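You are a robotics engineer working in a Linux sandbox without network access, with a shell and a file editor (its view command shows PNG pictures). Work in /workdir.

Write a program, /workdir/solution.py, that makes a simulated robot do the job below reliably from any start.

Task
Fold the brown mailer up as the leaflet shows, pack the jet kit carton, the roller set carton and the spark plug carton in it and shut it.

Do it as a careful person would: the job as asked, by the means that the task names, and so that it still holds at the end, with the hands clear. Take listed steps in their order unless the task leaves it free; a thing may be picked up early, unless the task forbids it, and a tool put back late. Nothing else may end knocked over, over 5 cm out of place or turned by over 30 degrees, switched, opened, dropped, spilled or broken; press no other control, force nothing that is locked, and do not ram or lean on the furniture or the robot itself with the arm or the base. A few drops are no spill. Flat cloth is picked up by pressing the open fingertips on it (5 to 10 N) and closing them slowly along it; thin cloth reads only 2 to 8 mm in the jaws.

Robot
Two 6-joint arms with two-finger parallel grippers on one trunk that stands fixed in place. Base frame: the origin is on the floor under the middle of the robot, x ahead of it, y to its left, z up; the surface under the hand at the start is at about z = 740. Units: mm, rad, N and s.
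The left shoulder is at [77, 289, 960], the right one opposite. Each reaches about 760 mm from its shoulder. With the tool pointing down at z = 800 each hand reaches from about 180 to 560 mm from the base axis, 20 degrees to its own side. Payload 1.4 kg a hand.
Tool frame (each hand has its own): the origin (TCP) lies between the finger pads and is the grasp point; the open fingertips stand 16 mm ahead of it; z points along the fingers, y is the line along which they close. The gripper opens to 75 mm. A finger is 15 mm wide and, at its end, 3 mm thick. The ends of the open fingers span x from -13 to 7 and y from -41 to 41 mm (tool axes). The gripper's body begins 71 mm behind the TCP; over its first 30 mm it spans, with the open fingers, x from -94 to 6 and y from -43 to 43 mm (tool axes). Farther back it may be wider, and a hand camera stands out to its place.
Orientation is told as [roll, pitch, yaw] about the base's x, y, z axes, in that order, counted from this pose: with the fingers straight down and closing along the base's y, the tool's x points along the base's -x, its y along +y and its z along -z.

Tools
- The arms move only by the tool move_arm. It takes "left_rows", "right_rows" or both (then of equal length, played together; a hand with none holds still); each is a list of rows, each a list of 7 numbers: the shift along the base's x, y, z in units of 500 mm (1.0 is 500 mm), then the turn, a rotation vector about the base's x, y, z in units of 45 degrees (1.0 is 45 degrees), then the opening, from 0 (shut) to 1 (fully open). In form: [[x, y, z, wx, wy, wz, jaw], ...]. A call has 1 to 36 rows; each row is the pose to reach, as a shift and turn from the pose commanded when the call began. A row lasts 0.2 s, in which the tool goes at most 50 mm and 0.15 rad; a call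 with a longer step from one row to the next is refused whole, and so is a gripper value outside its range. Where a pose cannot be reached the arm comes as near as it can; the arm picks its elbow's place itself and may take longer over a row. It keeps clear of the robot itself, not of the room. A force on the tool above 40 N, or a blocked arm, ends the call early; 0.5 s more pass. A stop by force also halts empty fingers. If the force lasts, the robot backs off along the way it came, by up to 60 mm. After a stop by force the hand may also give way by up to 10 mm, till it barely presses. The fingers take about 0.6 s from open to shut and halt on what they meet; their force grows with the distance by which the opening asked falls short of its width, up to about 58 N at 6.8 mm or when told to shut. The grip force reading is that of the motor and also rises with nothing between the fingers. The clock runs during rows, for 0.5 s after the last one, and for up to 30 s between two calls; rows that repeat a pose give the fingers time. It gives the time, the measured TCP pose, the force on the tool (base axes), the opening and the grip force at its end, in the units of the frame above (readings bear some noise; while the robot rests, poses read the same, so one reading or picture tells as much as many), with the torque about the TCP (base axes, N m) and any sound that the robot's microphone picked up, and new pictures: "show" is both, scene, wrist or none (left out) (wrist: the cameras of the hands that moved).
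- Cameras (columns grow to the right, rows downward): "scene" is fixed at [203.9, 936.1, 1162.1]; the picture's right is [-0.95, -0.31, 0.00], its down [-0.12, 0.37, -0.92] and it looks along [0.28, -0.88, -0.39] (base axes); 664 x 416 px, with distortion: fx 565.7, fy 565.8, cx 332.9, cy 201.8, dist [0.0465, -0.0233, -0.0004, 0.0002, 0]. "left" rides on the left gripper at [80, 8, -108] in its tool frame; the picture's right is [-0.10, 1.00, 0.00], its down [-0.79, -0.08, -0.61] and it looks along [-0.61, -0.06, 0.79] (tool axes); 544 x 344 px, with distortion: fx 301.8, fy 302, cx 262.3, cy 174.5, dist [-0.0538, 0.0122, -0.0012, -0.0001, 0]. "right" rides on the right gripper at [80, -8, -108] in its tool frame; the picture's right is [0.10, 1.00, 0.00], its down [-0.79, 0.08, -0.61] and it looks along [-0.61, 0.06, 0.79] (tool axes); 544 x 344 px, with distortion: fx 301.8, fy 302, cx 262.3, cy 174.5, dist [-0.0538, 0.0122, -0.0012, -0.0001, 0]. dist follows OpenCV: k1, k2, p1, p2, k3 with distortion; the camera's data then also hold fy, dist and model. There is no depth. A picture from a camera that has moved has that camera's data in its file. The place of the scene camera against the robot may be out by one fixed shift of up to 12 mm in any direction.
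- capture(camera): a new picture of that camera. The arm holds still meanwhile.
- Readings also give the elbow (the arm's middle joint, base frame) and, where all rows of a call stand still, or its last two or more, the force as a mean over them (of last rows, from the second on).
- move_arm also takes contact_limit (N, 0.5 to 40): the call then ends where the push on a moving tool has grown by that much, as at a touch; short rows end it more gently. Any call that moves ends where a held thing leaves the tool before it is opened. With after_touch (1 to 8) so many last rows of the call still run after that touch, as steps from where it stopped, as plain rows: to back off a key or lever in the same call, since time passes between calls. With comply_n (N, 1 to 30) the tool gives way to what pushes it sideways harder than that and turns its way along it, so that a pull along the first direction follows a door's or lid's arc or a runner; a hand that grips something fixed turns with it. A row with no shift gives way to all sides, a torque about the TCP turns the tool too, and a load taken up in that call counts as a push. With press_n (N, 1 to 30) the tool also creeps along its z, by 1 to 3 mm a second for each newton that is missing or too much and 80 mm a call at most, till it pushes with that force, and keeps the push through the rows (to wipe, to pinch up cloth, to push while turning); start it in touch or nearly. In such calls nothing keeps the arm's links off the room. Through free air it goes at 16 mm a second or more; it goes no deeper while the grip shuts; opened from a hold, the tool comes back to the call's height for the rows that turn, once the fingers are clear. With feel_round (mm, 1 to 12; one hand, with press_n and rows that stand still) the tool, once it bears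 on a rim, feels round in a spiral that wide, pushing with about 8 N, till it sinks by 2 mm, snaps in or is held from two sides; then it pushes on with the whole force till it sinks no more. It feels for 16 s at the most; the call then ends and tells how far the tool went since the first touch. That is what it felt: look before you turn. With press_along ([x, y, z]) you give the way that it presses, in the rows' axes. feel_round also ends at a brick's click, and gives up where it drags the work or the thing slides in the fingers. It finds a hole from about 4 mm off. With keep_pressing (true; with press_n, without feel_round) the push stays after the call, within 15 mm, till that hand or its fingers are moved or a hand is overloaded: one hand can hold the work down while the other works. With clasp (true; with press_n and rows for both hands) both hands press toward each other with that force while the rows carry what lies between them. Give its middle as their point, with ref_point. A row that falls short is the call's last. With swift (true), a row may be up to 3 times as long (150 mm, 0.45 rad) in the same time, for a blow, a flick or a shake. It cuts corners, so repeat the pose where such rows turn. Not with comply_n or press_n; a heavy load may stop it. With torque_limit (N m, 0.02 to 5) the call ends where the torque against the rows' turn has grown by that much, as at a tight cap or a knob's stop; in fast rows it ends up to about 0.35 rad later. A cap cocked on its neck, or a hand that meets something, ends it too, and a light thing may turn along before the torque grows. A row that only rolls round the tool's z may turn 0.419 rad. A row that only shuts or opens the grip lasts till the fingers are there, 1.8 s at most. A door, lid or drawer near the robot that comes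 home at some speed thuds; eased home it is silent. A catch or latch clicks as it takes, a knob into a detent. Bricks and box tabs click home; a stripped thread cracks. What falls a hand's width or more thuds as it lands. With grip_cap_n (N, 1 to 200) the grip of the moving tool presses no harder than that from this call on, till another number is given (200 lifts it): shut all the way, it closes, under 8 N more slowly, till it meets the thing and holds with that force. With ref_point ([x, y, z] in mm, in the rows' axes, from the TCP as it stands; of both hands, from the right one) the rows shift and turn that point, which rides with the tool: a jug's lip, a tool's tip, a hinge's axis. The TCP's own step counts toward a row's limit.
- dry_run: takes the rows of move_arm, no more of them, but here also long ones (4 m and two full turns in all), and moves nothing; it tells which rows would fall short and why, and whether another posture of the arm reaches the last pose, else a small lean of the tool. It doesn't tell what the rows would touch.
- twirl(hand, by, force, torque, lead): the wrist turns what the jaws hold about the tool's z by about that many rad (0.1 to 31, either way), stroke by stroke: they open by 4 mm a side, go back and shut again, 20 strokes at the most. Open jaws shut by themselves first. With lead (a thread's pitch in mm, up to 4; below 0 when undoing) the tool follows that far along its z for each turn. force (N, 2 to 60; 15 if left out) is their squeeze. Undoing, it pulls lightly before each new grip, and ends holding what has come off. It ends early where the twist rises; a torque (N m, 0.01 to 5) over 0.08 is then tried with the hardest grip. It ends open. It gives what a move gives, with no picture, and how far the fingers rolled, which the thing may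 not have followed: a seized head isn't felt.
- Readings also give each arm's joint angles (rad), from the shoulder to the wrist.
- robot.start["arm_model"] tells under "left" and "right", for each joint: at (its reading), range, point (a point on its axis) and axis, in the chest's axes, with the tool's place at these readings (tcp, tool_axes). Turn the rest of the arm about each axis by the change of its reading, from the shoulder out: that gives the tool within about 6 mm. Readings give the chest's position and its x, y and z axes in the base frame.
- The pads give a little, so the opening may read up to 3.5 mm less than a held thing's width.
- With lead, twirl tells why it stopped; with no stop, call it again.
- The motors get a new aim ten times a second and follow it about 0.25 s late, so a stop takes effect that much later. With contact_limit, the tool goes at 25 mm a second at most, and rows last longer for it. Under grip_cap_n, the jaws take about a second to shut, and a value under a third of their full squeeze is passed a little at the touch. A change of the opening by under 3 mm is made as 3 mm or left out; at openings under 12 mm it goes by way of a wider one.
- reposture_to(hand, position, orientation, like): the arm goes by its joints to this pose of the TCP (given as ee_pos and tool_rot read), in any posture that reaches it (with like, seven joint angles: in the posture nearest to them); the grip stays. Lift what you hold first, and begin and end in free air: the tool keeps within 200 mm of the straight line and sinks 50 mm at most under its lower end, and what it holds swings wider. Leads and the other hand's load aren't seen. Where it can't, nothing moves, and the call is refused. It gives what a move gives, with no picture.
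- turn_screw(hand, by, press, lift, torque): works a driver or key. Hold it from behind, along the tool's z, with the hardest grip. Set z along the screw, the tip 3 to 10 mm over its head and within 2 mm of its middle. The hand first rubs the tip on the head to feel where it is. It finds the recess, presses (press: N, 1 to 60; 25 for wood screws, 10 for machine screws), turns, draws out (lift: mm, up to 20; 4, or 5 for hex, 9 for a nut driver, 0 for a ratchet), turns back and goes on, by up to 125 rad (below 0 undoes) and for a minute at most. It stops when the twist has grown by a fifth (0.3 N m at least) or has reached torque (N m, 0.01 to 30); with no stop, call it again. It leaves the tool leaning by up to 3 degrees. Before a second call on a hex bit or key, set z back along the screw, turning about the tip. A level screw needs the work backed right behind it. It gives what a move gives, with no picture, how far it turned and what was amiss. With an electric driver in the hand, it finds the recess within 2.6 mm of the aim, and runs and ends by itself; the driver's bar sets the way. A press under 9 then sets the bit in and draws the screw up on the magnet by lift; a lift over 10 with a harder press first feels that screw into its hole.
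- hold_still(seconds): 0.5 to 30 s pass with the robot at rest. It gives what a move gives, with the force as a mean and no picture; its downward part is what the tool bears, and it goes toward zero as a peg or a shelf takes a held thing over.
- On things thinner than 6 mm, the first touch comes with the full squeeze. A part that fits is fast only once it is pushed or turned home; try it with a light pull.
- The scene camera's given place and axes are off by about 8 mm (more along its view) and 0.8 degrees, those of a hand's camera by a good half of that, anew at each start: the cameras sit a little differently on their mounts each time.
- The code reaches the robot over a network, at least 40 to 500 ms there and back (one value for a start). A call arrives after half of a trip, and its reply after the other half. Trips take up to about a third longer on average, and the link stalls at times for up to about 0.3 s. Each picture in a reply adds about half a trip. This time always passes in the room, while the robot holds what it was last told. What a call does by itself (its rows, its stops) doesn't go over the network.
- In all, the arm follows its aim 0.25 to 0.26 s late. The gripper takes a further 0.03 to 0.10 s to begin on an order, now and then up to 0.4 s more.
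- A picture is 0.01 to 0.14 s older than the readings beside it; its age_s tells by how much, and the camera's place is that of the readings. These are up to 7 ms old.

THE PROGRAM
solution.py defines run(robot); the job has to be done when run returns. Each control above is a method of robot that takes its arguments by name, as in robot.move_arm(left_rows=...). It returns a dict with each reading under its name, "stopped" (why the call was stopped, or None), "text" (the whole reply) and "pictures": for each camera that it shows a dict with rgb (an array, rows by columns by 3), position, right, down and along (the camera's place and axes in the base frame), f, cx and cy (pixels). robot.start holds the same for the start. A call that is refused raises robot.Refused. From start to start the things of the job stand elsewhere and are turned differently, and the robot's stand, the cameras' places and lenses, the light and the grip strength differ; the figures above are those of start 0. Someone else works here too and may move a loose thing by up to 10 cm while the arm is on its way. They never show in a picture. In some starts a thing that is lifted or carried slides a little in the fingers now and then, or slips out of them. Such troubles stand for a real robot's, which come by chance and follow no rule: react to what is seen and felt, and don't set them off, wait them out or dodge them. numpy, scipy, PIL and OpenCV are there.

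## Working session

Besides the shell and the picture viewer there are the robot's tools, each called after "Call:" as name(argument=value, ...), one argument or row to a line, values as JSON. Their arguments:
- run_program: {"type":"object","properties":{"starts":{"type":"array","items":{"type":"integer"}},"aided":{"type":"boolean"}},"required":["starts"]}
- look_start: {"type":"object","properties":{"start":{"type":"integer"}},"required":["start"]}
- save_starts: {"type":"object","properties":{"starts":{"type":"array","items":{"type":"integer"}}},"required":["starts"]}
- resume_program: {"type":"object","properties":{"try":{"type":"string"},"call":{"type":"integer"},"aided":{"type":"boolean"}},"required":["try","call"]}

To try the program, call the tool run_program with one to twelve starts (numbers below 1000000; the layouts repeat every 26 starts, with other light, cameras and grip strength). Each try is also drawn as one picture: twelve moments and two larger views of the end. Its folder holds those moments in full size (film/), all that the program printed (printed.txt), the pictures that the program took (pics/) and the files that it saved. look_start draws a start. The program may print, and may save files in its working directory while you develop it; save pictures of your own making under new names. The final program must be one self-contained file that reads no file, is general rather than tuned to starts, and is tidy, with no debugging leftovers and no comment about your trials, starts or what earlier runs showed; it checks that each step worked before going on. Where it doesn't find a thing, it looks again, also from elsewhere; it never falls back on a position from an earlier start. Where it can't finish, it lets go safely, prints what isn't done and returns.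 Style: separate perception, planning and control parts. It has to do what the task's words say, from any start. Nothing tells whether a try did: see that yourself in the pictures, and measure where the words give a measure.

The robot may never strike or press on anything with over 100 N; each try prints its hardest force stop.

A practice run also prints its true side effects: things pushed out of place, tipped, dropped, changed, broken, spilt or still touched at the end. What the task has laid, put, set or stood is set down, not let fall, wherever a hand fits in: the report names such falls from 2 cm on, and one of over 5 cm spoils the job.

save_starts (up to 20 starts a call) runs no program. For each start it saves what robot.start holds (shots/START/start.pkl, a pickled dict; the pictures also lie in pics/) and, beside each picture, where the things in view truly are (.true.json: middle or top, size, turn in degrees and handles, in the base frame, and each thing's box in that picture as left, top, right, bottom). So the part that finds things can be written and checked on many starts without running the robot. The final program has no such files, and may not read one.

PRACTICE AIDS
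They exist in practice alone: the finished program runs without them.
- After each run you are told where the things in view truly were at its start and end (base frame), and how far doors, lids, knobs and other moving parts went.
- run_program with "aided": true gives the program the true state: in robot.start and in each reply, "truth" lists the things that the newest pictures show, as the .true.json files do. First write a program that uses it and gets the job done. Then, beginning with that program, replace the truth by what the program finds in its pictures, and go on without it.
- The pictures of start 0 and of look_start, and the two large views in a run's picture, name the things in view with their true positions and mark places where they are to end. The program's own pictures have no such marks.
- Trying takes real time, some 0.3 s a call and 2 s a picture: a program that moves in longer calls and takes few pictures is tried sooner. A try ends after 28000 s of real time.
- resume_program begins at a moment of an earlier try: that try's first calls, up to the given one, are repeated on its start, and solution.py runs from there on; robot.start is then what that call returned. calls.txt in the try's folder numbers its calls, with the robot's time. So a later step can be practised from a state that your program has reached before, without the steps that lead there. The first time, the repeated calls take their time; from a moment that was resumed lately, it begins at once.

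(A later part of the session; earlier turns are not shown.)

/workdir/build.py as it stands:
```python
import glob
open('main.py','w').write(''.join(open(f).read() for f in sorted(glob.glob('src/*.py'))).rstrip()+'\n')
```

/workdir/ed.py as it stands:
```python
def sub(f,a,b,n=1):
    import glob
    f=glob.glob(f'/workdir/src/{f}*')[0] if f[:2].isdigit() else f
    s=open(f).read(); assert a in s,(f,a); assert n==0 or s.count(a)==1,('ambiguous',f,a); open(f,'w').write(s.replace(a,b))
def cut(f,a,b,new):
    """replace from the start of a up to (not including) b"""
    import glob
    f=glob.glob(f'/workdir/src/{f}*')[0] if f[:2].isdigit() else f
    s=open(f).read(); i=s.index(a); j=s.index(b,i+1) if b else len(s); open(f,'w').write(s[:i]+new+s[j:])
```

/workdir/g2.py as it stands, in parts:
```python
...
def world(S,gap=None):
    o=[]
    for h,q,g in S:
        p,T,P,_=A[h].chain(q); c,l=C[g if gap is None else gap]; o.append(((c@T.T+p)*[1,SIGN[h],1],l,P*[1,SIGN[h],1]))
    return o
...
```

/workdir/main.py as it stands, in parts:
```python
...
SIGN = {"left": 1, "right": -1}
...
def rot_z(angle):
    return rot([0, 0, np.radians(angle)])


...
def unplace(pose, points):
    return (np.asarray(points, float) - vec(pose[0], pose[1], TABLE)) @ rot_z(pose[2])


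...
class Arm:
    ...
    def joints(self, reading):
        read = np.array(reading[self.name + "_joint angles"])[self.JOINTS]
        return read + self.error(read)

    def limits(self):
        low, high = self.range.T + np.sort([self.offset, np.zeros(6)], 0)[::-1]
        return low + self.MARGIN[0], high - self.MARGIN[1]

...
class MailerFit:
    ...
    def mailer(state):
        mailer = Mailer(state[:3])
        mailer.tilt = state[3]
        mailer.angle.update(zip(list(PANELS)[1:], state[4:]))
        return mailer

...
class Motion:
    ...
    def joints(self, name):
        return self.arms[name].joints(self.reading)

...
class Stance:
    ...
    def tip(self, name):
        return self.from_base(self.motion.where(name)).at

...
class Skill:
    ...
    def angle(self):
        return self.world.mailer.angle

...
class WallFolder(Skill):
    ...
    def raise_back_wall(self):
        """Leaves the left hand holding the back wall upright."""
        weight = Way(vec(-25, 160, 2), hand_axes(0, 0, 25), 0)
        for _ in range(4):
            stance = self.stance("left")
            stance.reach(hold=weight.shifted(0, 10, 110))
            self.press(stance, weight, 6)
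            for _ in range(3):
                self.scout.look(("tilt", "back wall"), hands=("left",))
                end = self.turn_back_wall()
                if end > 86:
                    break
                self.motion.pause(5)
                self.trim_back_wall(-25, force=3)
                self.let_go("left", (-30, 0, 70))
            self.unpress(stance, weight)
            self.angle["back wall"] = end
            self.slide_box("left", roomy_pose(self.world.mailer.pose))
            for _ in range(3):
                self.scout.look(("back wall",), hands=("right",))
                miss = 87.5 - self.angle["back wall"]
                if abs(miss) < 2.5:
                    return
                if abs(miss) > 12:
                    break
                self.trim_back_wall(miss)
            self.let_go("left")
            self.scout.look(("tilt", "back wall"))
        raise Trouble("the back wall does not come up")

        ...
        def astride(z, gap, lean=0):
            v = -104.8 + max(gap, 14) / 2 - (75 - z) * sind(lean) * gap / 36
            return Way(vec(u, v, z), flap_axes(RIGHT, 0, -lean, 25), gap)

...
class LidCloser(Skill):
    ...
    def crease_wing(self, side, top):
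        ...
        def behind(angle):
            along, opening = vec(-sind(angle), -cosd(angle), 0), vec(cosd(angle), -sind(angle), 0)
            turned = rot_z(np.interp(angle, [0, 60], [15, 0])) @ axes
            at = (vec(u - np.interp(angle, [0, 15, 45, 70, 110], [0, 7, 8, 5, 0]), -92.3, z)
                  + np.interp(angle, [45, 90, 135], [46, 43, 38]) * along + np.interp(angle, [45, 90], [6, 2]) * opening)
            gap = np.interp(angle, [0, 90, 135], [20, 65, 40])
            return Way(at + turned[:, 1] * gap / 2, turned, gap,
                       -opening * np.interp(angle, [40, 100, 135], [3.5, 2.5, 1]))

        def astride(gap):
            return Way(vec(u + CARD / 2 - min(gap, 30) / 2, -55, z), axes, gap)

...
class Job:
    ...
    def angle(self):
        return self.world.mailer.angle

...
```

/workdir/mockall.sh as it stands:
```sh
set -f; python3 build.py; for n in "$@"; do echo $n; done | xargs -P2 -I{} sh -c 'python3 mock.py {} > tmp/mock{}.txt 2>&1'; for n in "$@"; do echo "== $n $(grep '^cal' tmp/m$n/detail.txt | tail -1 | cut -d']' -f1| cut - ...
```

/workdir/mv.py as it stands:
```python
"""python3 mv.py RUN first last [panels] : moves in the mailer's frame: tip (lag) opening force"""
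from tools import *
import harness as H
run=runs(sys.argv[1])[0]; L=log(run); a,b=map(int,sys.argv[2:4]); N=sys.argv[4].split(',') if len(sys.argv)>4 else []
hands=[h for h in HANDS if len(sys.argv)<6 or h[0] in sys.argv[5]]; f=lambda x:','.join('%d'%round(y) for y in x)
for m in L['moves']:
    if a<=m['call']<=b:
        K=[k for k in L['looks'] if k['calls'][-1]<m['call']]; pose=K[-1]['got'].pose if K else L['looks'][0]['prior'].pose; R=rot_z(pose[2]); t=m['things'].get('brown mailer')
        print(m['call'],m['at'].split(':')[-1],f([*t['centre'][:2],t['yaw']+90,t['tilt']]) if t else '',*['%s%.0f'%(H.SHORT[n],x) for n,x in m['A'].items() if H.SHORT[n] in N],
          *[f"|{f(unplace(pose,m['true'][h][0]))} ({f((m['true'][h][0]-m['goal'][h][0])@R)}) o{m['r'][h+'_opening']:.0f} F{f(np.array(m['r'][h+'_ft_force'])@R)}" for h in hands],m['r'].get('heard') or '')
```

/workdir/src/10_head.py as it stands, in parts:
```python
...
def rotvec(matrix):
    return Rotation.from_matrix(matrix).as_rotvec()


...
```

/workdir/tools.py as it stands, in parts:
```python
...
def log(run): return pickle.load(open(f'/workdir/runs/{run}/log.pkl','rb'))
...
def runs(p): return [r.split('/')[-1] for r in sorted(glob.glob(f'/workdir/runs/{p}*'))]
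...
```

```bash
cd /workdir && cat src/20_arm.py src/25_things.py
```

```text
# ======================================================================================================
# Models
# ======================================================================================================

TRUNK, TRUNK_LEVEL = vec(161, 431, 36), 826  # half the size of the shoulders' slab with its margin; its height


class Arm:
    """Calibrated kinematics of one arm, in terms of its true joint angles."""

    JOINTS = [0, 1, 3, 4, 5, 6]
    STIFFNESS = vec(80, 80, 80, 10, 10, 10) * 1000  # N mm / rad
    USUAL_ERRORS = np.r_[np.zeros(6), 0, 0.7, 0.2, 0, 0, 0, 2, 0, -4, 0, -0.9, -0.005, 0.003, 0.135]  # see adjust
    TOLERANCES = np.repeat([5, 0.4, 0.6, 3.5, 2.5, 0.4, 0.003, 0.001, 0.02], [3, 3, 3, 3, 3, 2, 1, 1, 1])
    MARGIN = vec(0.05, 0.05, 0.42, 0.05, 0.05, 0.05), 0.05  # the elbow stays short of straight

    def __init__(self, start, name):
        model = start["arm_model"][name]
        chest, axes = np.array(start["chest position"]), np.array(start["chest axes"])
        self.name = name
        self.home = np.array(model["at"])[self.JOINTS]
        self.range = np.array(model["range"])[self.JOINTS]
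        self.points = np.array(model["point"])[self.JOINTS] @ axes + chest
        self.axes = unit(np.array(model["axis"])[self.JOINTS] @ axes)
        self.tcp = np.array(model["tcp"]) @ axes + chest
        self.tool = rot(rotvec((np.array(model["tool_axes"]) @ axes).T))
        self.offset, self.drift, self.drift_limit, self.sag = np.zeros(6), np.zeros(3), 0.0, 0.0
        position, tool = self.read_pose(start)
        eye, eye_axes = nominal_camera(start["pictures"][name])
        self.mount = (tool.T @ (eye - position), tool.T @ eye_axes)
        self.nominal = copy.copy(self)
        self.adjust(0.0)

    def adjust(self, deviations):
        """Sets the errors of the camera's mount, the joints, the shoulder's mount and the links, in tolerances."""
        errors = self.USUAL_ERRORS + deviations * self.TOLERANCES
        camera_shift, camera_turn, offset, shift, lean, (stretch, sag, limit) = np.split(errors, [3, 6, 12, 15, 17])
        nominal, lean = self.nominal, rot(np.radians([*lean, 0]))
        self.mount = (nominal.mount[0] + camera_shift, rot(np.radians(camera_turn)) @ nominal.mount[1])
        self.offset, self.sag = np.radians(offset), np.radians(sag)
        ahead = self.home * [0, 1, 1, 1, 1, 0]
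        self.drift = nominal.forward(ahead)[0] - nominal.forward(ahead + self.offset)[0] + shift
        self.drift_limit = limit
        self.points = nominal.points[0] + (1 + stretch) * (nominal.points - nominal.points[0]) @ lean.T
        self.axes, self.tool = nominal.axes @ lean.T, lean @ nominal.tool
        self.tcp = self.points[5] + lean @ (nominal.tcp - nominal.points[5])

    def error(self, read):
        """What the true joint angles have over their readings.

        The readings tell the fingertips' place far better than their turn: on top of fixed offsets the
        joints drift, within a limit, so as to undo the shift that those offsets would cause."""
        position, _, points, axes = self.nominal.chain(read)
        jacobian = np.vstack([np.cross(axes, position - points).T, 200 * axes.T])
        drift = np.linalg.solve(jacobian.T @ jacobian + np.eye(6), jacobian[:3].T @ self.drift)
        return self.offset + drift * min(1, self.drift_limit / (np.abs(drift).max() + 1e-9))

    def readings(self, q):
        """The joint angles that are read when the joints are truly at q."""
        read = q - self.offset
        for _ in range(3):
            read = q - self.error(read)
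        return np.clip(read, self.range[:, 0] + 0.02, self.range[:, 1] - 0.02)

    def read_pose(self, reading):
        turn = Rotation.from_euler("xyz", reading[self.name + "_tool_rot"]).as_matrix()
        return np.array(reading[self.name + "_ee_pos"], float), turn @ DOWNWARD

    def joints(self, reading):
        read = np.array(reading[self.name + "_joint angles"])[self.JOINTS]
        return read + self.error(read)

    def limits(self):
        low, high = self.range.T + np.sort([self.offset, np.zeros(6)], 0)[::-1]
        return low + self.MARGIN[0], high - self.MARGIN[1]

    def chain(self, q):
        """TCP, tool axes, joint points and joint axes."""
        turn, shift = np.eye(3), np.zeros(3)
        points, axes = np.zeros((6, 3)), np.zeros((6, 3))
        for i in range(6):
            points[i], axes[i] = turn @ self.points[i] + shift, turn @ self.axes[i]
            turn = turn @ rot(self.axes[i] * (q[i] - self.home[i]))
            shift = points[i] - turn @ self.points[i]
        hand = turn @ self.tcp + shift - points[4]
        droop = rot(self.sag * vec(-hand[1], hand[0], 0))
        return points[4] + droop @ hand, droop @ turn @ self.tool, points, axes

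    def forward(self, q):
        return self.chain(q)[:2]

    def camera(self, q):
        position, tool = self.forward(q)
        return position + tool @ self.mount[0], tool @ self.mount[1]

    def inverse(self, target, target_axes, point, q):
        """Joints that put a tool point on the target, and the miss in mm plus degrees.

        The orientation gives way at the joints' limits, and the hand leans away where the trunk is near."""
        away = unit((target - np.clip(target, 25 - TRUNK, TRUNK - 25)) * [1, 1, 0])
        lean = 0.0
        for _ in range(5):
            q, miss = self.descend(target, rot(np.cross(UP, away) * np.radians(lean)) @ target_axes, point, q)
            lack = 5 - self.trunk_clearance(q)
            if lack < 0.5 or lean == 22:
                break
            lean = min(lean + lack / 2, 22)
        return q, miss + lean + 3 * max(lack - 0.5, 0)

    def descend(self, target, target_axes, point, q):
        low, high = self.limits()
        q = np.clip(q, low, high)
        weight = 25.0
        for _ in range(40):
            position, tool, points, axes = self.chain(q)
            position = position + tool @ point
            error = np.r_[target - position, weight * rotvec(target_axes @ tool.T)]
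            jacobian = np.vstack([np.cross(axes, position - points).T, weight * axes.T])
            for _ in range(4):
                step = np.linalg.solve(jacobian.T @ jacobian + 10 * np.eye(6), jacobian.T @ error)
                stuck = ((q <= low) & (step < 0)) | ((q >= high) & (step > 0))
                if not stuck.any():
                    break
                jacobian[:, stuck] = 0
            if np.abs(step).max() < 2e-4:
                break
            q = np.clip(q + step * min(1, 0.3 / np.abs(step).max()), low, high)
        return q, np.linalg.norm(error[:3]) + np.degrees(np.linalg.norm(error[3:]) / weight)

    def posture(self, target, target_axes, point):
        """Like inverse, from whichever roll of the wrist serves best."""
        reach = target - self.points[0]
        seed = self.home.copy()
        seed[0] += self.axes[0][2] * (np.arctan2(reach[1], reach[0])
                                      - np.arctan2(*(self.tcp - self.points[0])[1::-1]))
        best = None
        for roll in (0.0, 1.6, -1.6):
            found = self.inverse(target, target_axes, point, np.r_[seed[:5], roll])
            if best is None or found[1] < best[1]:
                best = found
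            if best[1] < 0.5:
                break
        return best

    def spheres(self, q):
        """Centres and radii of spheres that cover the hand, its camera, the wrist and the forearm."""
        position, tool, points, _ = self.chain(q)
        hand = np.array([(0, 0, 0, 42), (-35, 0, -40, 55), (-20, 0, -85, 55), (-70, 0, -85, 55),
                         (-44, 0, -135, 45), (-44, 0, -190, 45), (35, 0, -122, 22), (87, 0, -120, 28)], float)
        centres = np.vstack([hand[:, :3] @ tool.T + position, points[4], np.linspace(points[3], points[2], 6)])
        return centres, np.r_[hand[:, 3], 50, 42, 42, 42, 50, 75, 105]

    def trunk_clearance(self, q):
        """How far the hand is from where the robot would halt it to spare its trunk or upper arm."""
        position, tool, points, _ = self.nominal.chain(q - self.error(q - self.offset))
        centres = GUARDED[:, :3] @ tool.T + position
        beyond = np.abs(centres - TRUNK_LEVEL * UP) - TRUNK
        trunk = np.linalg.norm(np.maximum(beyond, 0), axis=1) + np.minimum(beyond.max(1), 0)
        upper_arm = np.r_[np.linspace(points[1], points[2], 12), [points[0], points[0] - 35 * UP]]
        return (np.minimum(trunk, cdist(centres, upper_arm).min(1) - 47) - GUARDED[:, 3]).min()

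    def lowest(self, q):
        centres, radii = self.spheres(q)
        return (centres[:, 2] - radii).min() - TABLE


def arm_clearance(arm, q, other, other_q):
    (a, radii_a), (b, radii_b) = arm.spheres(q), other.spheres(other_q)
    return (np.linalg.norm(a[:, None] - b, axis=2) - radii_a[:, None] - radii_b).min()


def cuboid(xs, ys, zs):
    return np.array([(x, y, z) for x in xs for y in ys for z in zs], float)


WRIST_SHAPE = [cuboid((-78, -10), (-34, 34), (-101, -215)), cuboid((-10, 85), (-12, 12), (-117, -128)),
               cuboid((72, 102), (-22, 22), (-105, -136))]


def hand_shape(gap):
    """Convex pieces of a hand in its tool frame."""
    sections = [(0, -6, 3), (16, -20, 6), (28, -31, 10), (46, -50, 16), (66, -76, 26), (80, -94, 27)]
    pieces = [cuboid((-94, 6), (-43, 43), (-64, -101))]
    for side in (1, -1):
        cuts = [cuboid((back, 6), (side * gap / 2, side * (gap / 2 + thickness)), [16 - depth])
                for depth, back, thickness in sections]
        pieces += [np.vstack(pair) for pair in zip(cuts, cuts[1:])]
    return pieces


# Points and radii of what the robot keeps off its body: the hand as if fully open, its camera and its wrist.
GUARDED = np.vstack([np.pad(np.unique(np.vstack(hand_shape(FULL_GAP)), axis=0), ((0, 0), (0, 1))),
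                     list(product(range(-94, 7, 20), range(-64, 65, 16), [-64], [0])),
                     list(product(range(-94, 7, 20), (-43, -21, 0, 21, 43), [-101], [0])),
                     [(91, 0, -122, 16), (65, 0, -122, 10), (40, 0, -122, 10)],
                     [(-44, 0, z, 27) for z in range(-220, -110, 25)]])


def mirrored(half):
    """A polygon from its half with v > 0."""
    half = np.array(half, float)
    return np.vstack([half, half[::-1] * [1, -1]])


CARD = 3.0
REAR = vec(61.5, 0, CARD / 2)  # the middle of the crease between base and back wall
OUTLINE = mirrored([
    (-124.2, 3.9), (-126.4, 7.3), (-129.8, 9.5), (-133.7, 10.3), (-133.7, 100), (-132, 100), (-129.8, 131.8),
    (-116, 156.8), (-68.4, 156.8), (-65, 151.7), (-62.5, 152), (-63, 176.3), (-59, 176.3), (-55.9, 253),
    (-44, 253.2), (-43, 255.3), (-21, 255.3), (-20, 253.1), (20, 253.1), (21, 255.3), (43, 255.3), (44, 253.2),
    (55.9, 253), (59, 176.3), (63, 176.3), (62.5, 152), (65, 151.7), (68.4, 156.8), (116, 156.8), (129.8, 131.8),
    (132, 100), (137.5, 100), (143.1, 115.4), (154, 129.7), (169, 143.3), (186.8, 155.5), (224.5, 155.5),
    (246.7, 94), (254, 92), (254, 87.7), (301.3, 87.2), (311.1, 83.1), (317.7, 76.3), (320.5, 66.9)])


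def footprint(pose):
    return place(pose, at_height(OUTLINE, 0))


Panel = namedtuple("Panel", "parent pivot outward shape")


def mailer_panels():
    """The panels of the flat blank, parents first.  Each hinges at its pivot, across its outward way."""
    panels = {
        "base": Panel(None, (0, 0), (1, 0), mirrored([(-61.5, 103.3), (61.5, 103.3)])),
        "front wall": Panel("base", (-61.5, 0), (-1, 0), mirrored([(-133.7, 100), (-61.5, 100)])),
        "back wall": Panel("base", (61.5, 0), (1, 0), mirrored([(61.5, 100), (134.7, 100)])),
        "lid": Panel("back wall", (134.7, 0), (1, 0), mirrored([(134.7, 92.3), (254.2, 92.3)])),
        "tuck": Panel("lid", (254.2, 0), (1, 0),
                      mirrored([(254.2, 87.5), (301.3, 87.2), (314, 80), (320.5, 66.9)]))}
    ear = np.array([(65, 100), (132, 100), (129.8, 131.8), (116, 156.8), (68.4, 156.8), (65, 151.7)])
    wing = [(137.5, 92.3), (246.7, 92.3), (224.5, 155.5), (186.8, 155.5), (169, 143.3), (154, 129.7),
            (143.1, 115.4)]
    for side, s in SIGN.items():
        for name, parent, shape in (
                ("front ear", "front wall", ear * [-1, 1]),
                ("back ear", "back wall", ear),
                ("outer wall", "base", [(-63, 103.3), (63, 103.3), (63, 176.3), (-63, 176.3)]),
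                ("wall top", side + " outer wall", [(-59, 176.3), (59, 176.3), (59, 183.1), (-59, 183.1)]),
                ("inner wall", side + " wall top", [(-59, 183.1), (59, 183.1), (55.9, 253.5), (-55.9, 253.5)]),
                ("wing", "lid", wing)):
            shape = np.array(shape, float) * [1, s]
            panels[f"{side} {name}"] = Panel(parent, (0, shape[0, 1]), (0, s), shape)
    return panels


PANELS = mailer_panels()
RIMS = {name: border_samples(panel.shape, 20.0)[0] for name, panel in PANELS.items()}


class Mailer:
    """Where the mailer is, how far it tips back about its rear crease, and how far each panel is folded."""

    def __init__(self, pose):
        self.pose = np.array(pose, float)
        self.angle = dict.fromkeys(PANELS, 0.0)
        self.tilt = 0.0

    def locked(self, side):
        """Whether a side wall is rolled all the way in."""
        return sum(self.angle[f"{side} {part}"] for part in ("outer wall", "wall top", "inner wall")) > 235

    def frames(self):
        """Per panel, the turn and shift that take its flat coordinates to the base frame."""
        turn = rot_z(self.pose[2]) @ rot_y(self.tilt)
        frames = {"base": (turn, place(self.pose, REAR) - turn @ REAR)}
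        for name, panel in list(PANELS.items())[1:]:
            pivot = vec(*panel.pivot, CARD / 2)
            fold = rot(vec(panel.outward[1], -panel.outward[0], 0) * np.radians(self.angle[name]))
            turn, shift = frames[panel.parent]
            frames[name] = (turn @ fold, shift + turn @ (pivot - fold @ pivot))
        return frames

    def rims(self):
        """Points all round each panel."""
        return np.vstack([at_height(RIMS[name], CARD / 2) @ turn.T + shift
                          for name, (turn, shift) in self.frames().items()])


CartonKind = namedtuple("CartonKind", "size hues saturation slot")
CARTONS = {"jet kit": CartonKind((70, 46, 17), (105, 175), 0.17, 1),
           "roller set": CartonKind((62, 44, 19), (-160, -90), 0.22, -1),
           "spark plug": CartonKind((84, 24, 21), (63, 100), 0.27, 0)}


class Carton(namedtuple("Carton", "name pose size floor")):
    """A carton whose first side runs along the pose's yaw, on a floor that high above the table."""

    def corners(self):
        length, width, height = self.size
        return place(self.pose, cuboid((-length / 2, length / 2), (-width / 2, width / 2),
                                       (self.floor, self.floor + height)))

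    def footprint(self):
        return self.corners()[[0, 2, 6, 4]]
```

```bash
cd /workdir && cat > tmp/e.py <<'E'
from ed import *
sub('80','''                miss = 87.5 - self.angle["back wall"]
                if abs(miss) < 2.5:''','''                miss = 87.8 - (self.angle["back wall"] - self.world.mailer.tilt)
                if abs(miss) < 2:''')
E
PYTHONPATH=. python3 tmp/e.py; grep -n "^#\|look\|RETRY\|err" runs/066_start161/detail.txt | sed -n '/# 13/,$p' | cut -c1-220 | head -30; python3 mv.py 066_start161 429 450 l,lw; echo; grep "^# 14" runs/066_start166/detail.txt
```

```text
91:# 13 fold the tuck call 413 t None
93: look 429 (405 -50 2.7 t2) fw90 bw90 l-7 t65 lfe90 lbe90 low90 lwt83 liw97 lw2 rfe90 rbe90 row90 rwt83 riw97
94:   err [-0.4 -0.3 -0.3] t2
95:# 14 fold the left wing call 429 t None
98: look 447 (405 -51 1.4 t2) fw90 bw90 l-7 t65 lfe90 lbe90 low90 lwt83 liw97 lw30 rfe90 rbe90 row90 rwt83 riw97
99:   err [-1.3  1.2 -0.3] t2 lw+5
101: look 465 (405 -54 0.1 t2) fw90 bw90 l-6 t65 lfe90 lbe90 low90 lwt83 liw97 lw30 rfe90 rbe90 row90 rwt83 riw97
102:   err [-1.4  0.9 -0.1] t2 lw+4
104: look 483 (404 -56 -1.3 t2) fw90 bw90 l-3 t65 lfe90 lbe90 low90 lwt83 liw97 lw30 rfe90 rbe90 row90 rwt83 riw97
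105:   err [-0.9  1.3 -0.2] t2 l+4 lw+5
106:RETRY the left wing does not stay folded
108: look 489 (404 -57 -1.2 t2) fw90 bw90 l-2 t65 lfe90 lbe90 low90 lwt83 liw97 lw29 rfe90 rbe90 row90 rwt83 riw97 rw2
109:   err [-0.9  0.9 -0. ] t2 l+4 lw+3
111: look 507 (403 -59 -2.1 t2) fw90 bw90 l-3 t64 lfe90 lbe90 low90 lwt83 liw97 lw30 rfe90 rbe90 row90 rwt83 riw97 rw2
112:   err [-1.4  0.3 -0.3] t2 l+4 lw+5
114: look 525 (404 -61 -3.8 t3) fw90 bw90 l-2 t64 lfe90 lbe90 low90 lwt83 liw97 lw31 rfe90 rbe90 row90 rwt83 riw97 rw2
115:   err [-1.4  0.6 -0.2] t2 l+5 lw+6
117: look 543 (403 -64 -5.2 t2) fw90 bw90 l-3 t64 lfe90 lbe90 low90 lwt83 liw97 lw33 rfe90 rbe90 row90 rwt83 riw97 rw2
118:   err [-1.2  0.5 -0.4] t2 l+4 lw+5
119:RETRY the left wing does not stay folded
121: look 549 (403 -63 -5.1 t2) fw90 bw90 l-2 t64 lfe90 lbe90 low90 lwt83 liw97 lw32 rfe90 rbe90 row90 rwt83 riw97 rw2
122:   err [-1.   1.1 -0.3] t2 l+4 lw+4
124: look 567 (405 -66 -6.6 t2) fw90 bw90 l-3 t64 lfe90 lbe90 low90 lwt83 liw97 lw33 rfe90 rbe90 row90 rwt83 riw97 rw2
125:   err [-0.3  0.4  0.1] t2 l+4 lw+5
127: look 585 (405 -69 -8.0 t2) fw90 bw90 l-3 t64 lfe90 lbe90 low90 lwt83 liw97 lw32 rfe90 rbe90 row90 rwt83 riw97 rw3
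128:   err [-0.6  0.1 -0.1] t2 l+4
130: look 603 (406 -70 -9.3 t3) fw90 bw90 l-2 t63 lfe90 lbe90 low90 lwt83 liw97 lw33 rfe90 rbe90 row90 rwt83 riw97 rw3
131:   err [-0.5  1.5  0. ] t2 l+4
132:RETRY the left wing does not stay folded
134: look 609 (406 -71 -9.3 t2) fw90 bw90 l-3 t64 lfe90 lbe90 low90 lwt83 liw97 lw33 rfe90 rbe90 row90 rwt83 riw97 rw3
430 2142 407,-48,3,0 l-9 lw0 |-86,121,276 (-3,-2,-2) o75 F-1,2,0 |-64,-93,128 (2,-1,3) o38 F0,0,0 
431 2143 407,-48,3,0 l-9 |-86,121,276 (-3,-2,-2) o75 F-1,1,-1 |-61,-63,53 (2,-1,3) o38 F3,2,0 
432 2144 406,-48,3,0 l-10 |-86,121,276 (-3,-2,-2) o75 F-1,1,0 |-65,-64,49 (-1,-2,-1) o2 F-3,-3,12 
433 2223 406,-48,3,0 lw0 |-11,199,139 (-1,-1,-1) o20 F0,0,2 |-64,-64,49 (-1,-2,-1) o2 F0,-1,13 
434 2224 406,-48,3,0 l-10 lw0 |100,136,119 (-2,0,-5) o20 F2,-1,0 |-64,-64,49 (-1,-2,-1) o2 F0,0,10 
435 2226 405,-48,3,0 l-10 lw25 |38,121,118 (-15,-6,-6) o43 F2,1,-1 |-64,-64,49 (-1,-2,-1) o2 F-1,-1,13 
436 2226 405,-48,3,0 l-10 lw25 |50,85,129 (-5,-9,5) o65 F-1,0,0 |-64,-64,49 (-1,-2,-1) o2 F-1,1,11 
437 2226 407,-49,2,0 l-11 lw25 |64,71,129 (3,4,5) o40 F-3,3,2 |-64,-64,49 (0,-2,-1) o2 F-1,1,10 
438 2227 408,-52,1,0 l-10 lw12 |73,67,128 (10,12,4) o16 F-2,5,3 |-64,-65,49 (-1,-3,-1) o2 F-1,0,11 
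440 2230 409,-52,1,0 l-10 lw36 |63,57,135 (8,2,11) o75 F0,3,3 |-64,-65,49 (-1,-3,-1) o2 F-1,0,12 
441 2231 408,-52,1,0 l-10 lw25 |4,194,180 (-1,-1,-4) o75 F2,0,0 |-64,-65,49 (-1,-3,-1) o2 F-1,-1,14 
442 2147 408,-51,2,0 l-10 lw25 |3,194,179 (-2,-1,-5) o75 F1,0,0 |-68,-92,123 (-2,0,-2) o38 F-4,-1,-1 
443 2148 408,-51,2,0 lw25 |3,194,179 (-2,-1,-5) o75 F1,-1,-1 |-79,-192,150 (-3,0,0) o38 F-2,1,-2 
444 1573 408,-51,2,0 l-10 lw25 |-86,122,273 (-2,0,-5) o75 F-2,1,-2 |-91,-120,278 (0,0,1) o74 F-1,-2,-1 
448 2142 408,-51,2,0 l-10 lw25 |-88,121,274 (-2,-1,-4) o75 F1,-1,0 |-66,-93,128 (0,-1,3) o38 F1,1,1 
449 2143 408,-51,2,0 l-10 |-88,121,274 (-2,-1,-4) o75 F1,0,1 |-62,-62,54 (1,0,4) o38 F-1,-1,0 
450 2144 406,-51,1,0 l-9 |-88,121,274 (-2,-1,-4) o75 F1,-1,0 |-63,-62,51 (0,0,1) o2 F-2,-2,15 

# 14 fold the left wing call 446 t None
```

```bash
cd /workdir && cat tools.py | head -40 && cat > t24.py <<'E'
from tools import *
import harness as H
for pre in sys.argv[1:]:
  for run in runs(pre):
    try: L=log(run)
    except Exception: continue
    M=[m for m in L['moves'] if m['at'].startswith('crease_wing')]
    out=[]; 
    lines=sorted({int(m['at'].split(':')[1]) for m in M})
    if not lines: continue
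    sw=[m for m in M if int(m['at'].split(':')[1])==lines[2]]
    for i in range(0,min(len(sw),12)-2,3):
        s=''
        for m in sw[i:i+3]:
            K=[k for k in L['looks'] if k['calls'][-1]<m['call']]; g=K[-1]['got']; pose=g.pose
            h='left' if m['r']['right_opening']<8 else 'right'; sg=SIGN[h]
            at,ax,gap,_=m['true'][h]; tips=[unplace(pose,at+k*ax[:,1]*gap/2) for k in(1,-1)]; tip=min(tips,key=lambda t:t[0])
            lid=m['A'].get('lid',g.angle['lid'])+g.angle['back wall']-90
            u=61.5-(tip[2]-74.7)*np.tan(np.radians(lid)); d=(u-tip[0],sg*tip[1]-92.3)
            s+=' | l%3.0f w%4.0f r%3.0f a%4.0f z%.0f'%(lid,m['A'].get(h+' wing',np.nan),np.hypot(*d),np.degrees(np.arctan2(*d)),tip[2])
        print(run.split('/')[-1][:13],h[0],'l0 %3.0f'%(g.angle['lid']+g.angle['back wall']-90),s)
E
python3 t24.py 058 061 063 064 065 066
```

```text
import sys,pickle,glob; sys.path.insert(0,'/workdir')
from main import *
import main as M
np.set_printoptions(precision=1,suppress=True,linewidth=200)
def log(run): return pickle.load(open(f'/workdir/runs/{run}/log.pkl','rb'))
def views(run):
    out=[]
    with open(f'/workdir/runs/{run}/views.pkl','rb') as f:
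        while True:
            try: d=pickle.load(f)
            except EOFError: return out
            d['pic']['rgb']=cv2.imdecode(d['pic']['rgb'],1)
            if 'r' not in d: d['r']={**{h+'_joint angles':np.insert(d['joints'] if h==d['cam'] else d['q'][h],2,0) for h in HANDS},'left_opening':75,'right_opening':75}
            v=View(d['cam'],dict(d['r'],pictures={d['cam']:d['pic']})); v.d=d; out.append(v)
def runs(p): return [r.split('/')[-1] for r in sorted(glob.glob(f'/workdir/runs/{p}*'))]
def montage(ims,n,f='/workdir/tmp/a.png'):
    h=max(i.shape[0] for i in ims); w=max(i.shape[1] for i in ims); ims=[cv2.copyMakeBorder(i,0,h-i.shape[0],0,w-i.shape[1],0) for i in ims]
    ims+=[0*ims[0]]*(-len(ims)%n); cv2.imwrite(f,np.vstack([np.hstack(ims[i:i+n]) for i in range(0,len(ims),n)])[...,::-1])
def calviews(run):
    L=log(run); return L,[v.register(L['arms'],L['scene']) for v in views(run)]
Arm.sag=0.0; Arm.drift=np.zeros(3); Arm.drift_limit=0.0
def recal(run):
    """scout of an old run with the present arm model"""
    s=pickle.loads(pickle.load(open(f'/workdir/runs/{run}/states.pkl','rb'))[1]['job']).scout; old=copy.deepcopy(s.arms); s.old=(old,s.round_poses[-1])
    for a in s.arms.values():
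        if not hasattr(a,'nominal'): a.mount=a.nominal_mount; a.offset=np.zeros(6); a.nominal=copy.copy(a)
    s.round_poses,s.miss=calibrate(s.arms,s.rounds,s.round_poses,s.fingertips); return s
058_start100 l l0  -2  | l  5 w  42 r 49 a  40 z120 | l  1 w  96 r 46 a  90 z125 | l -1 w 137 r 34 a 131 z124
058_start100 r l0   0  | l  9 w  18 r 38 a  34 z125 | l  2 w  99 r 45 a  90 z124 | l  0 w 144 r 36 a 130 z125
058_start79 l l0 -10  | l-10 w  39 r 51 a  44 z122 | l -6 w  94 r 46 a  89 z126 | l -9 w 132 r 35 a 128 z125
058_start79 r l0  -8  | l  3 w  30 r 43 a  33 z121 | l -3 w  98 r 44 a  91 z125 | l -7 w 137 r 36 a 132 z126
058_start82 l l0 -11  | l-11 w  41 r 51 a  46 z120 | l -8 w  96 r 46 a  90 z123 | l-12 w 132 r 38 a 128 z122
058_start82 r l0 -10  | l-10 w  51 r 47 a  47 z128 | l-11 w  97 r 47 a  92 z132 | l-13 w 136 r 35 a 130 z129
058_start91 l l0 -12  | l -6 w  67 r 48 a  47 z120 | l-12 w  93 r 50 a  91 z120 | l-12 w  99 r 38 a 112 z119
058_start91 l l0  -7  | l -8 w  82 r 76 a  71 z141 | l-11 w 120 r 85 a  94 z144 | l-11 w 138 r 65 a 113 z141
058_start91 l l0 -12  | l-11 w  87 r 73 a  73 z137 | l-12 w 125 r 81 a  97 z140 | l-12 w 143 r 63 a 117 z137
058_start91 r l0 -12  | l-10 w  46 r 47 a  45 z127 | l-10 w  99 r 45 a  93 z131 | l-14 w 138 r 35 a 133 z129
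061_start104 l l0 -11  | l -3 w  41 r 40 a  40 z121 | l -8 w  97 r 38 a  91 z125 | l-12 w 132 r 37 a 129 z122
061_start104 r l0 -10  | l -3 w  38 r 44 a  37 z121 | l -7 w  91 r 37 a  85 z126 | l-11 w 130 r 36 a 125 z123
061_start106 l l0 -10  | l -3 w  37 r 43 a  38 z121 | l -7 w  93 r 37 a  86 z127 | l-11 w 132 r 36 a 126 z124
061_start106 r l0 -10  | l -2 w  35 r 42 a  36 z122 | l -7 w  95 r 40 a  90 z126 | l-10 w 133 r 35 a 127 z123
061_start113 l l0 -11  | l -3 w  38 r 42 a  38 z120 | l -8 w  96 r 40 a  90 z127 | l-12 w 133 r 36 a 126 z124
061_start113 r l0 -10  | l-10 w  31 r 45 a  44 z124 | l -7 w  94 r 39 a  89 z125 | l-11 w 135 r 35 a 128 z125
061_start117 l l0 -10  | l -0 w  24 r 39 a  32 z120 | l -5 w  97 r 37 a  88 z123 | l -9 w 140 r 35 a 130 z121
061_start117 r l0  -7  | l -7 w  41 r 50 a  46 z124 | l -4 w  95 r 44 a  90 z127 | l -7 w 129 r 39 a 123 z125
061_start120 l l0 -11  | l -2 w  32 r 39 a  34 z121 | l -8 w  96 r 40 a  90 z124 | l-12 w 136 r 38 a 130 z124
061_start120 r l0 -10  | l-10 w  22 r 42 a  39 z126 | l  8 w  18 r  9 a  50 z130 | l  9 w  16 r 23 a-170 z132
061_start120 r l0   1  | l  7 w  37 r 41 a  39 z124 | l  2 w  97 r 40 a  91 z129 | l -2 w 132 r 37 a 127 z127
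065_start133 l l0  -8  | l -8 w  47 r 56 a  51 z123 | l -7 w  95 r 48 a  91 z126 | l-10 w 129 r 39 a 124 z124
065_start133 r l0  -6  | l -6 w  44 r 54 a  50 z123 | l -6 w  95 r 47 a  90 z128 | l-10 w 132 r 39 a 127 z126
065_start140 l l0  -8  | l -8 w  26 r 59 a  57 z122 | l-10 w  24 r 50 a  92 z131 | l-10 w  22 r 35 a 126 z128
065_start140 l l0  -9  | l-10 w  26 r 60 a  58 z122 | l-10 w  23 r 49 a  95 z131 | l-10 w  22 r 34 a 128 z129
065_start140 l l0  -9  | l -9 w  58 r 56 a  54 z123 | l -9 w  26 r 50 a  96 z131 | l -9 w  23 r 34 a 130 z129
065_start140 l l0  -8  | l -9 w  58 r 55 a  54 z124 | l -9 w  26 r 50 a  96 z132 | l -9 w  22 r 34 a 130 z129
065_start144 l l0 -10  | l -1 w  47 r 50 a  47 z122 | l -6 w  96 r 47 a  90 z125 | l-10 w 130 r 38 a 125 z124
065_start144 r l0  -9  | l  0 w  42 r 49 a  45 z124 | l -6 w  99 r 44 a  93 z129 | l-10 w 139 r 35 a 132 z125
065_start180 l l0  -6  | l -1 w  48 r 51 a  47 z124 | l -7 w  96 r 49 a  91 z128 | l-10 w 131 r 39 a 126 z125
065_start180 r l0  -5  | l -0 w  45 r 51 a  46 z124 | l -5 w  94 r 48 a  91 z128 | l -9 w 130 r 39 a 128 z126
066_start161 l l0  -8  | l-10 w  25 r 61 a  60 z119 | l-10 w  25 r 54 a  97 z129 | l-12 w  25 r 36 a 127 z129
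066_start161 l l0  -7  | l -9 w  26 r 60 a  61 z121 | l -9 w  25 r 53 a  97 z129 | l-12 w  25 r 36 a 126 z127
066_start161 l l0  -7  | l -9 w  27 r 61 a  62 z121 | l -9 w  26 r 53 a  97 z129 | l-12 w  26 r 37 a 124 z128
066_start161 l l0  -3  | l -7 w  27 r 63 a  61 z121 | l -7 w  25 r 55 a  97 z129 | l-10 w  26 r 39 a 123 z128
066_start162 l l0  -9  | l -2 w  48 r 52 a  48 z123 | l -8 w  98 r 51 a  91 z127 | l-11 w 132 r 40 a 124 z124
066_start162 r l0  -7  | l -1 w  43 r 49 a  46 z125 | l -7 w  96 r 47 a  92 z129 | l-11 w 135 r 39 a 128 z127
066_start163 l l0 -11  | l-11 w  45 r 55 a  50 z122 | l -8 w  95 r 45 a  89 z127 | l-11 w 132 r 37 a 127 z124
066_start163 r l0 -11  | l -1 w  39 r 46 a  40 z123 | l -7 w  96 r 42 a  91 z128 | l-11 w 136 r 35 a 132 z125
066_start164 l l0  -8  | l -8 w  46 r 54 a  51 z123 | l -7 w 100 r 47 a  93 z128 | l-10 w 137 r 39 a 130 z125
066_start164 r l0  -7  | l -7 w  46 r 54 a  51 z125 | l -5 w  97 r 47 a  93 z128 | l -9 w 135 r 39 a 130 z127
066_start166 l l0  -7  | l -8 w  53 r 53 a  51 z124 | l -8 w  97 r 50 a  90 z128 | l -9 w 134 r 34 a 125 z126
066_start166 r l0  -7  | l -7 w  46 r 58 a  48 z119 | l -5 w  87 r 45 a  84 z123 | l -8 w 124 r 36 a 121 z121
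```

```bash
cd /workdir && cat > tmp/e.py <<'E'
from ed import *
cut('85','''            turned = rot_z(np.interp(angle, [0, 60], [15, 0])) @ axes''','''        def astride(gap):''','''            turned = rot_z(np.interp(angle, [0, 50, 105], [8, -38, 0])) @ axes
            give = np.interp(angle, [0, 15, 45, 70, 100], [0, 5, 5, 3, 0])  # the lid yields to the push
            at = vec(u - give, -92.3, z) + 37 * along + np.interp(angle, [45, 90], [8, 2]) * opening
            gap = np.interp(angle, [0, 90, 135], [20, 65, 40])
            return Way(at + turned[:, 1] * gap / 2, turned, gap,
                       -opening * np.interp(angle, [40, 100, 135], [3, 2.5, 1]))

''')
E
PYTHONPATH=. python3 tmp/e.py; SKIP='crease_front_ear\|views_from' sh mockall.sh 0 5 10 23; grep "^# 14" runs/065_start140/detail.txt
```

```text
== 0 [385.  30.   0. g3 ALL DONE crease_wing:2226 l ik -21; r ik -21
== 5 [391.1 -30.    4.  g5 ALL DONE crease_wing:2226 l ik -29; r ik -13 crease_wing:2227 l ik -3 crease_wing:2230 l ik -3
== 10 [396.8 -90.    8.1 g5 ALL DONE slide_blank:1760 arms 9 turn_back_wall:1897 l ik -3 crease_wing:2226 l ik -41 crease_wing:2227 l ik -13 crease_wing:2230 l ik -13 crease_wing:2231 l ik -5 crease_wing:2224 r ik -8
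== 23 [384.5   0.1  -0.  g6 ALL DONE crease_wing:2226 l ik -21; r ik -21
# 14 fold the left wing call 445 t None
```

```bash
cd /workdir && sed -n 1,200p src/10_head.py | grep -n "def hand_axes" -A4; cat > tmp/t.py <<'E'
import sys; sys.path.insert(0,'/workdir')
from tools import *
for run,calls in (('066_start161',(434,435,436,437)),('065_start140',(450,451,452,453)),('066_start166',(451,452,453,454))):
    L=log(run); a=L['arms']['left']; print(run,np.degrees(a.limits()))
    for m in L['moves']:
        if m['call'] in calls: print(m['call'],m['at'],np.degrees(a.joints(m['r'])),np.degrees(rotvec(m['true']['left'][1]@m['goal']['left'][1].T)))
E
python3 tmp/t.py; cat src/50_plan.py | grep -n "def box_pose" -A32
```

```text
82:def hand_axes(yaw, lean_u=0.0, lean_v=0.0):
83-    """Tool axes of a downward hand, turned by yaw, whose wrist leans toward +u and +v."""
84-    return rot(np.radians([-lean_v, lean_u, 0])) @ rot_z(yaw) @ DOWNWARD
85-
86-
066_start161 [[-145.1  -84.4   26.7  -83.2    4.9 -111.9]
 [ 169.9  115.1  172.1   85.1  173.7  115.1]]
434 crease_wing:2224 [ 7.  57.6 62.8 65.2 47.  82.9] [-0.5 -0.4  0.2]
435 crease_wing:2226 [ 10.3  37.9  99.7  38.1  46.2 100.7] [-1.1  2.  -1.4]
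436 crease_wing:2226 [ 15.1  35.4 102.3  26.6  47.5 112.8] [-2.2 -1.1 -1.2]
437 crease_wing:2226 [ 16.8  37.8  97.4  27.8  49.4 115.4] [-0.8 -1.1 -0.5]
065_start140 [[-144.8  -84.1   26.1  -82.6    6.  -115.1]
 [ 170.1  115.1  172.1   85.1  175.1  113.1]]
450 crease_wing:2182 [12.2 58.8 57.6 64.3 48.1 89.3] [ 0.3 -0.5 -0.1]
451 crease_wing:2184 [ 16.   39.3  95.5  36.4  47.5 107.3] [-0.8  2.4 -1.9]
452 crease_wing:2184 [ 19.9  40.2  92.3  31.5  48.8 113.1] [-1.5 -0.9 -5.1]
453 crease_wing:2184 [ 21.7  44.6  84.1  36.4  49.9 112.9] [-0.1 -0.4 -6.8]
066_start166 [[-144.6  -84.2   26.1  -82.6    6.1 -115.1]
 [ 170.1  115.1  172.1   85.1  175.1  113.3]]
451 crease_wing:2224 [12.7 61.3 52.8 67.4 48.1 88.1] [ 0.3 -0.6  0.2]
452 crease_wing:2226 [ 15.9  40.6  92.9  36.7  48.  106.5] [-0.7  0.7 -0.7]
453 crease_wing:2226 [ 20.1  40.8  91.9  31.9  49.2 113.5] [-0.9 -0.3 -3.4]
454 crease_wing:2226 [ 22.1  45.3  83.4  36.5  50.2 113. ] [ 0.2 -0.3 -5.4]
151:def box_pose(table, pose):
152-    """The pose that suits the work on the folded box best, as far as the table reaches under it."""
153-    corners = cuboid((-55, 55), (-95, 95), [0])
154-    return next((option for option in np.linspace(vec(372, 0, 0), pose, 12)
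155-                 if table.depth(place(option, corners)).min() > 0), pose)
156-
157-
158-def easy_axes(arm, point):
159-    """Tool axes in which an arm reaches a point on the table most easily."""
160-    reach = (point - arm.points[0])[:2]
161-    return grip_axes(np.degrees(np.arctan2(reach[1], reach[0])), np.interp(np.linalg.norm(reach), [380, 620], [0, 48]))
162-
163-
164-def drag_spots(arms, world, start, end):
165-    """For each hand, a point of the blank that it can press on from start to end; None if there is none."""
166-    half = [(0, 150), (0, 220), (98, 128), (-98, 128), (-100, 60), (0, 60), (195, 120)]
167-    options = {name: [] for name in arms}
168-    for (name, arm), spot in product(arms.items(), at_height(mirrored(half), 1)):
169-        track = np.array([place(pose, spot) for pose in np.linspace(start, end, 3)])
170-        postures, misses = zip(*[arm.posture(point, easy_axes(arm, point), FINGERTIP) for point in track])
171-        trunk, _, _, room = np.min([world.clearances(arm, q, track) for q in postures], 0)
172-        if max(misses) < 1 and trunk > 15 and room > 15 and world.table.depth(track).min() > 20:
173-            options[name].append((spot, postures))
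174-    pairs = [(left, right) for (left, left_qs), (right, right_qs) in product(*options.values())
175-             if min(map(arm_clearance, [arms["left"]] * 3, left_qs, [arms["right"]] * 3, right_qs)) > 20]
176-    if not pairs:
177-        return None
178-    return dict(zip(arms, min(pairs, key=lambda pair: abs(np.linalg.norm(pair[0] - pair[1]) - 300)
179-                              + 0.2 * np.linalg.norm(pair[0] + pair[1]))))
180-
181-
182-def grip_axes(yaw, pitch):
183-    """Tool axes that close across the direction yaw, with the wrist leaning back from it."""
```

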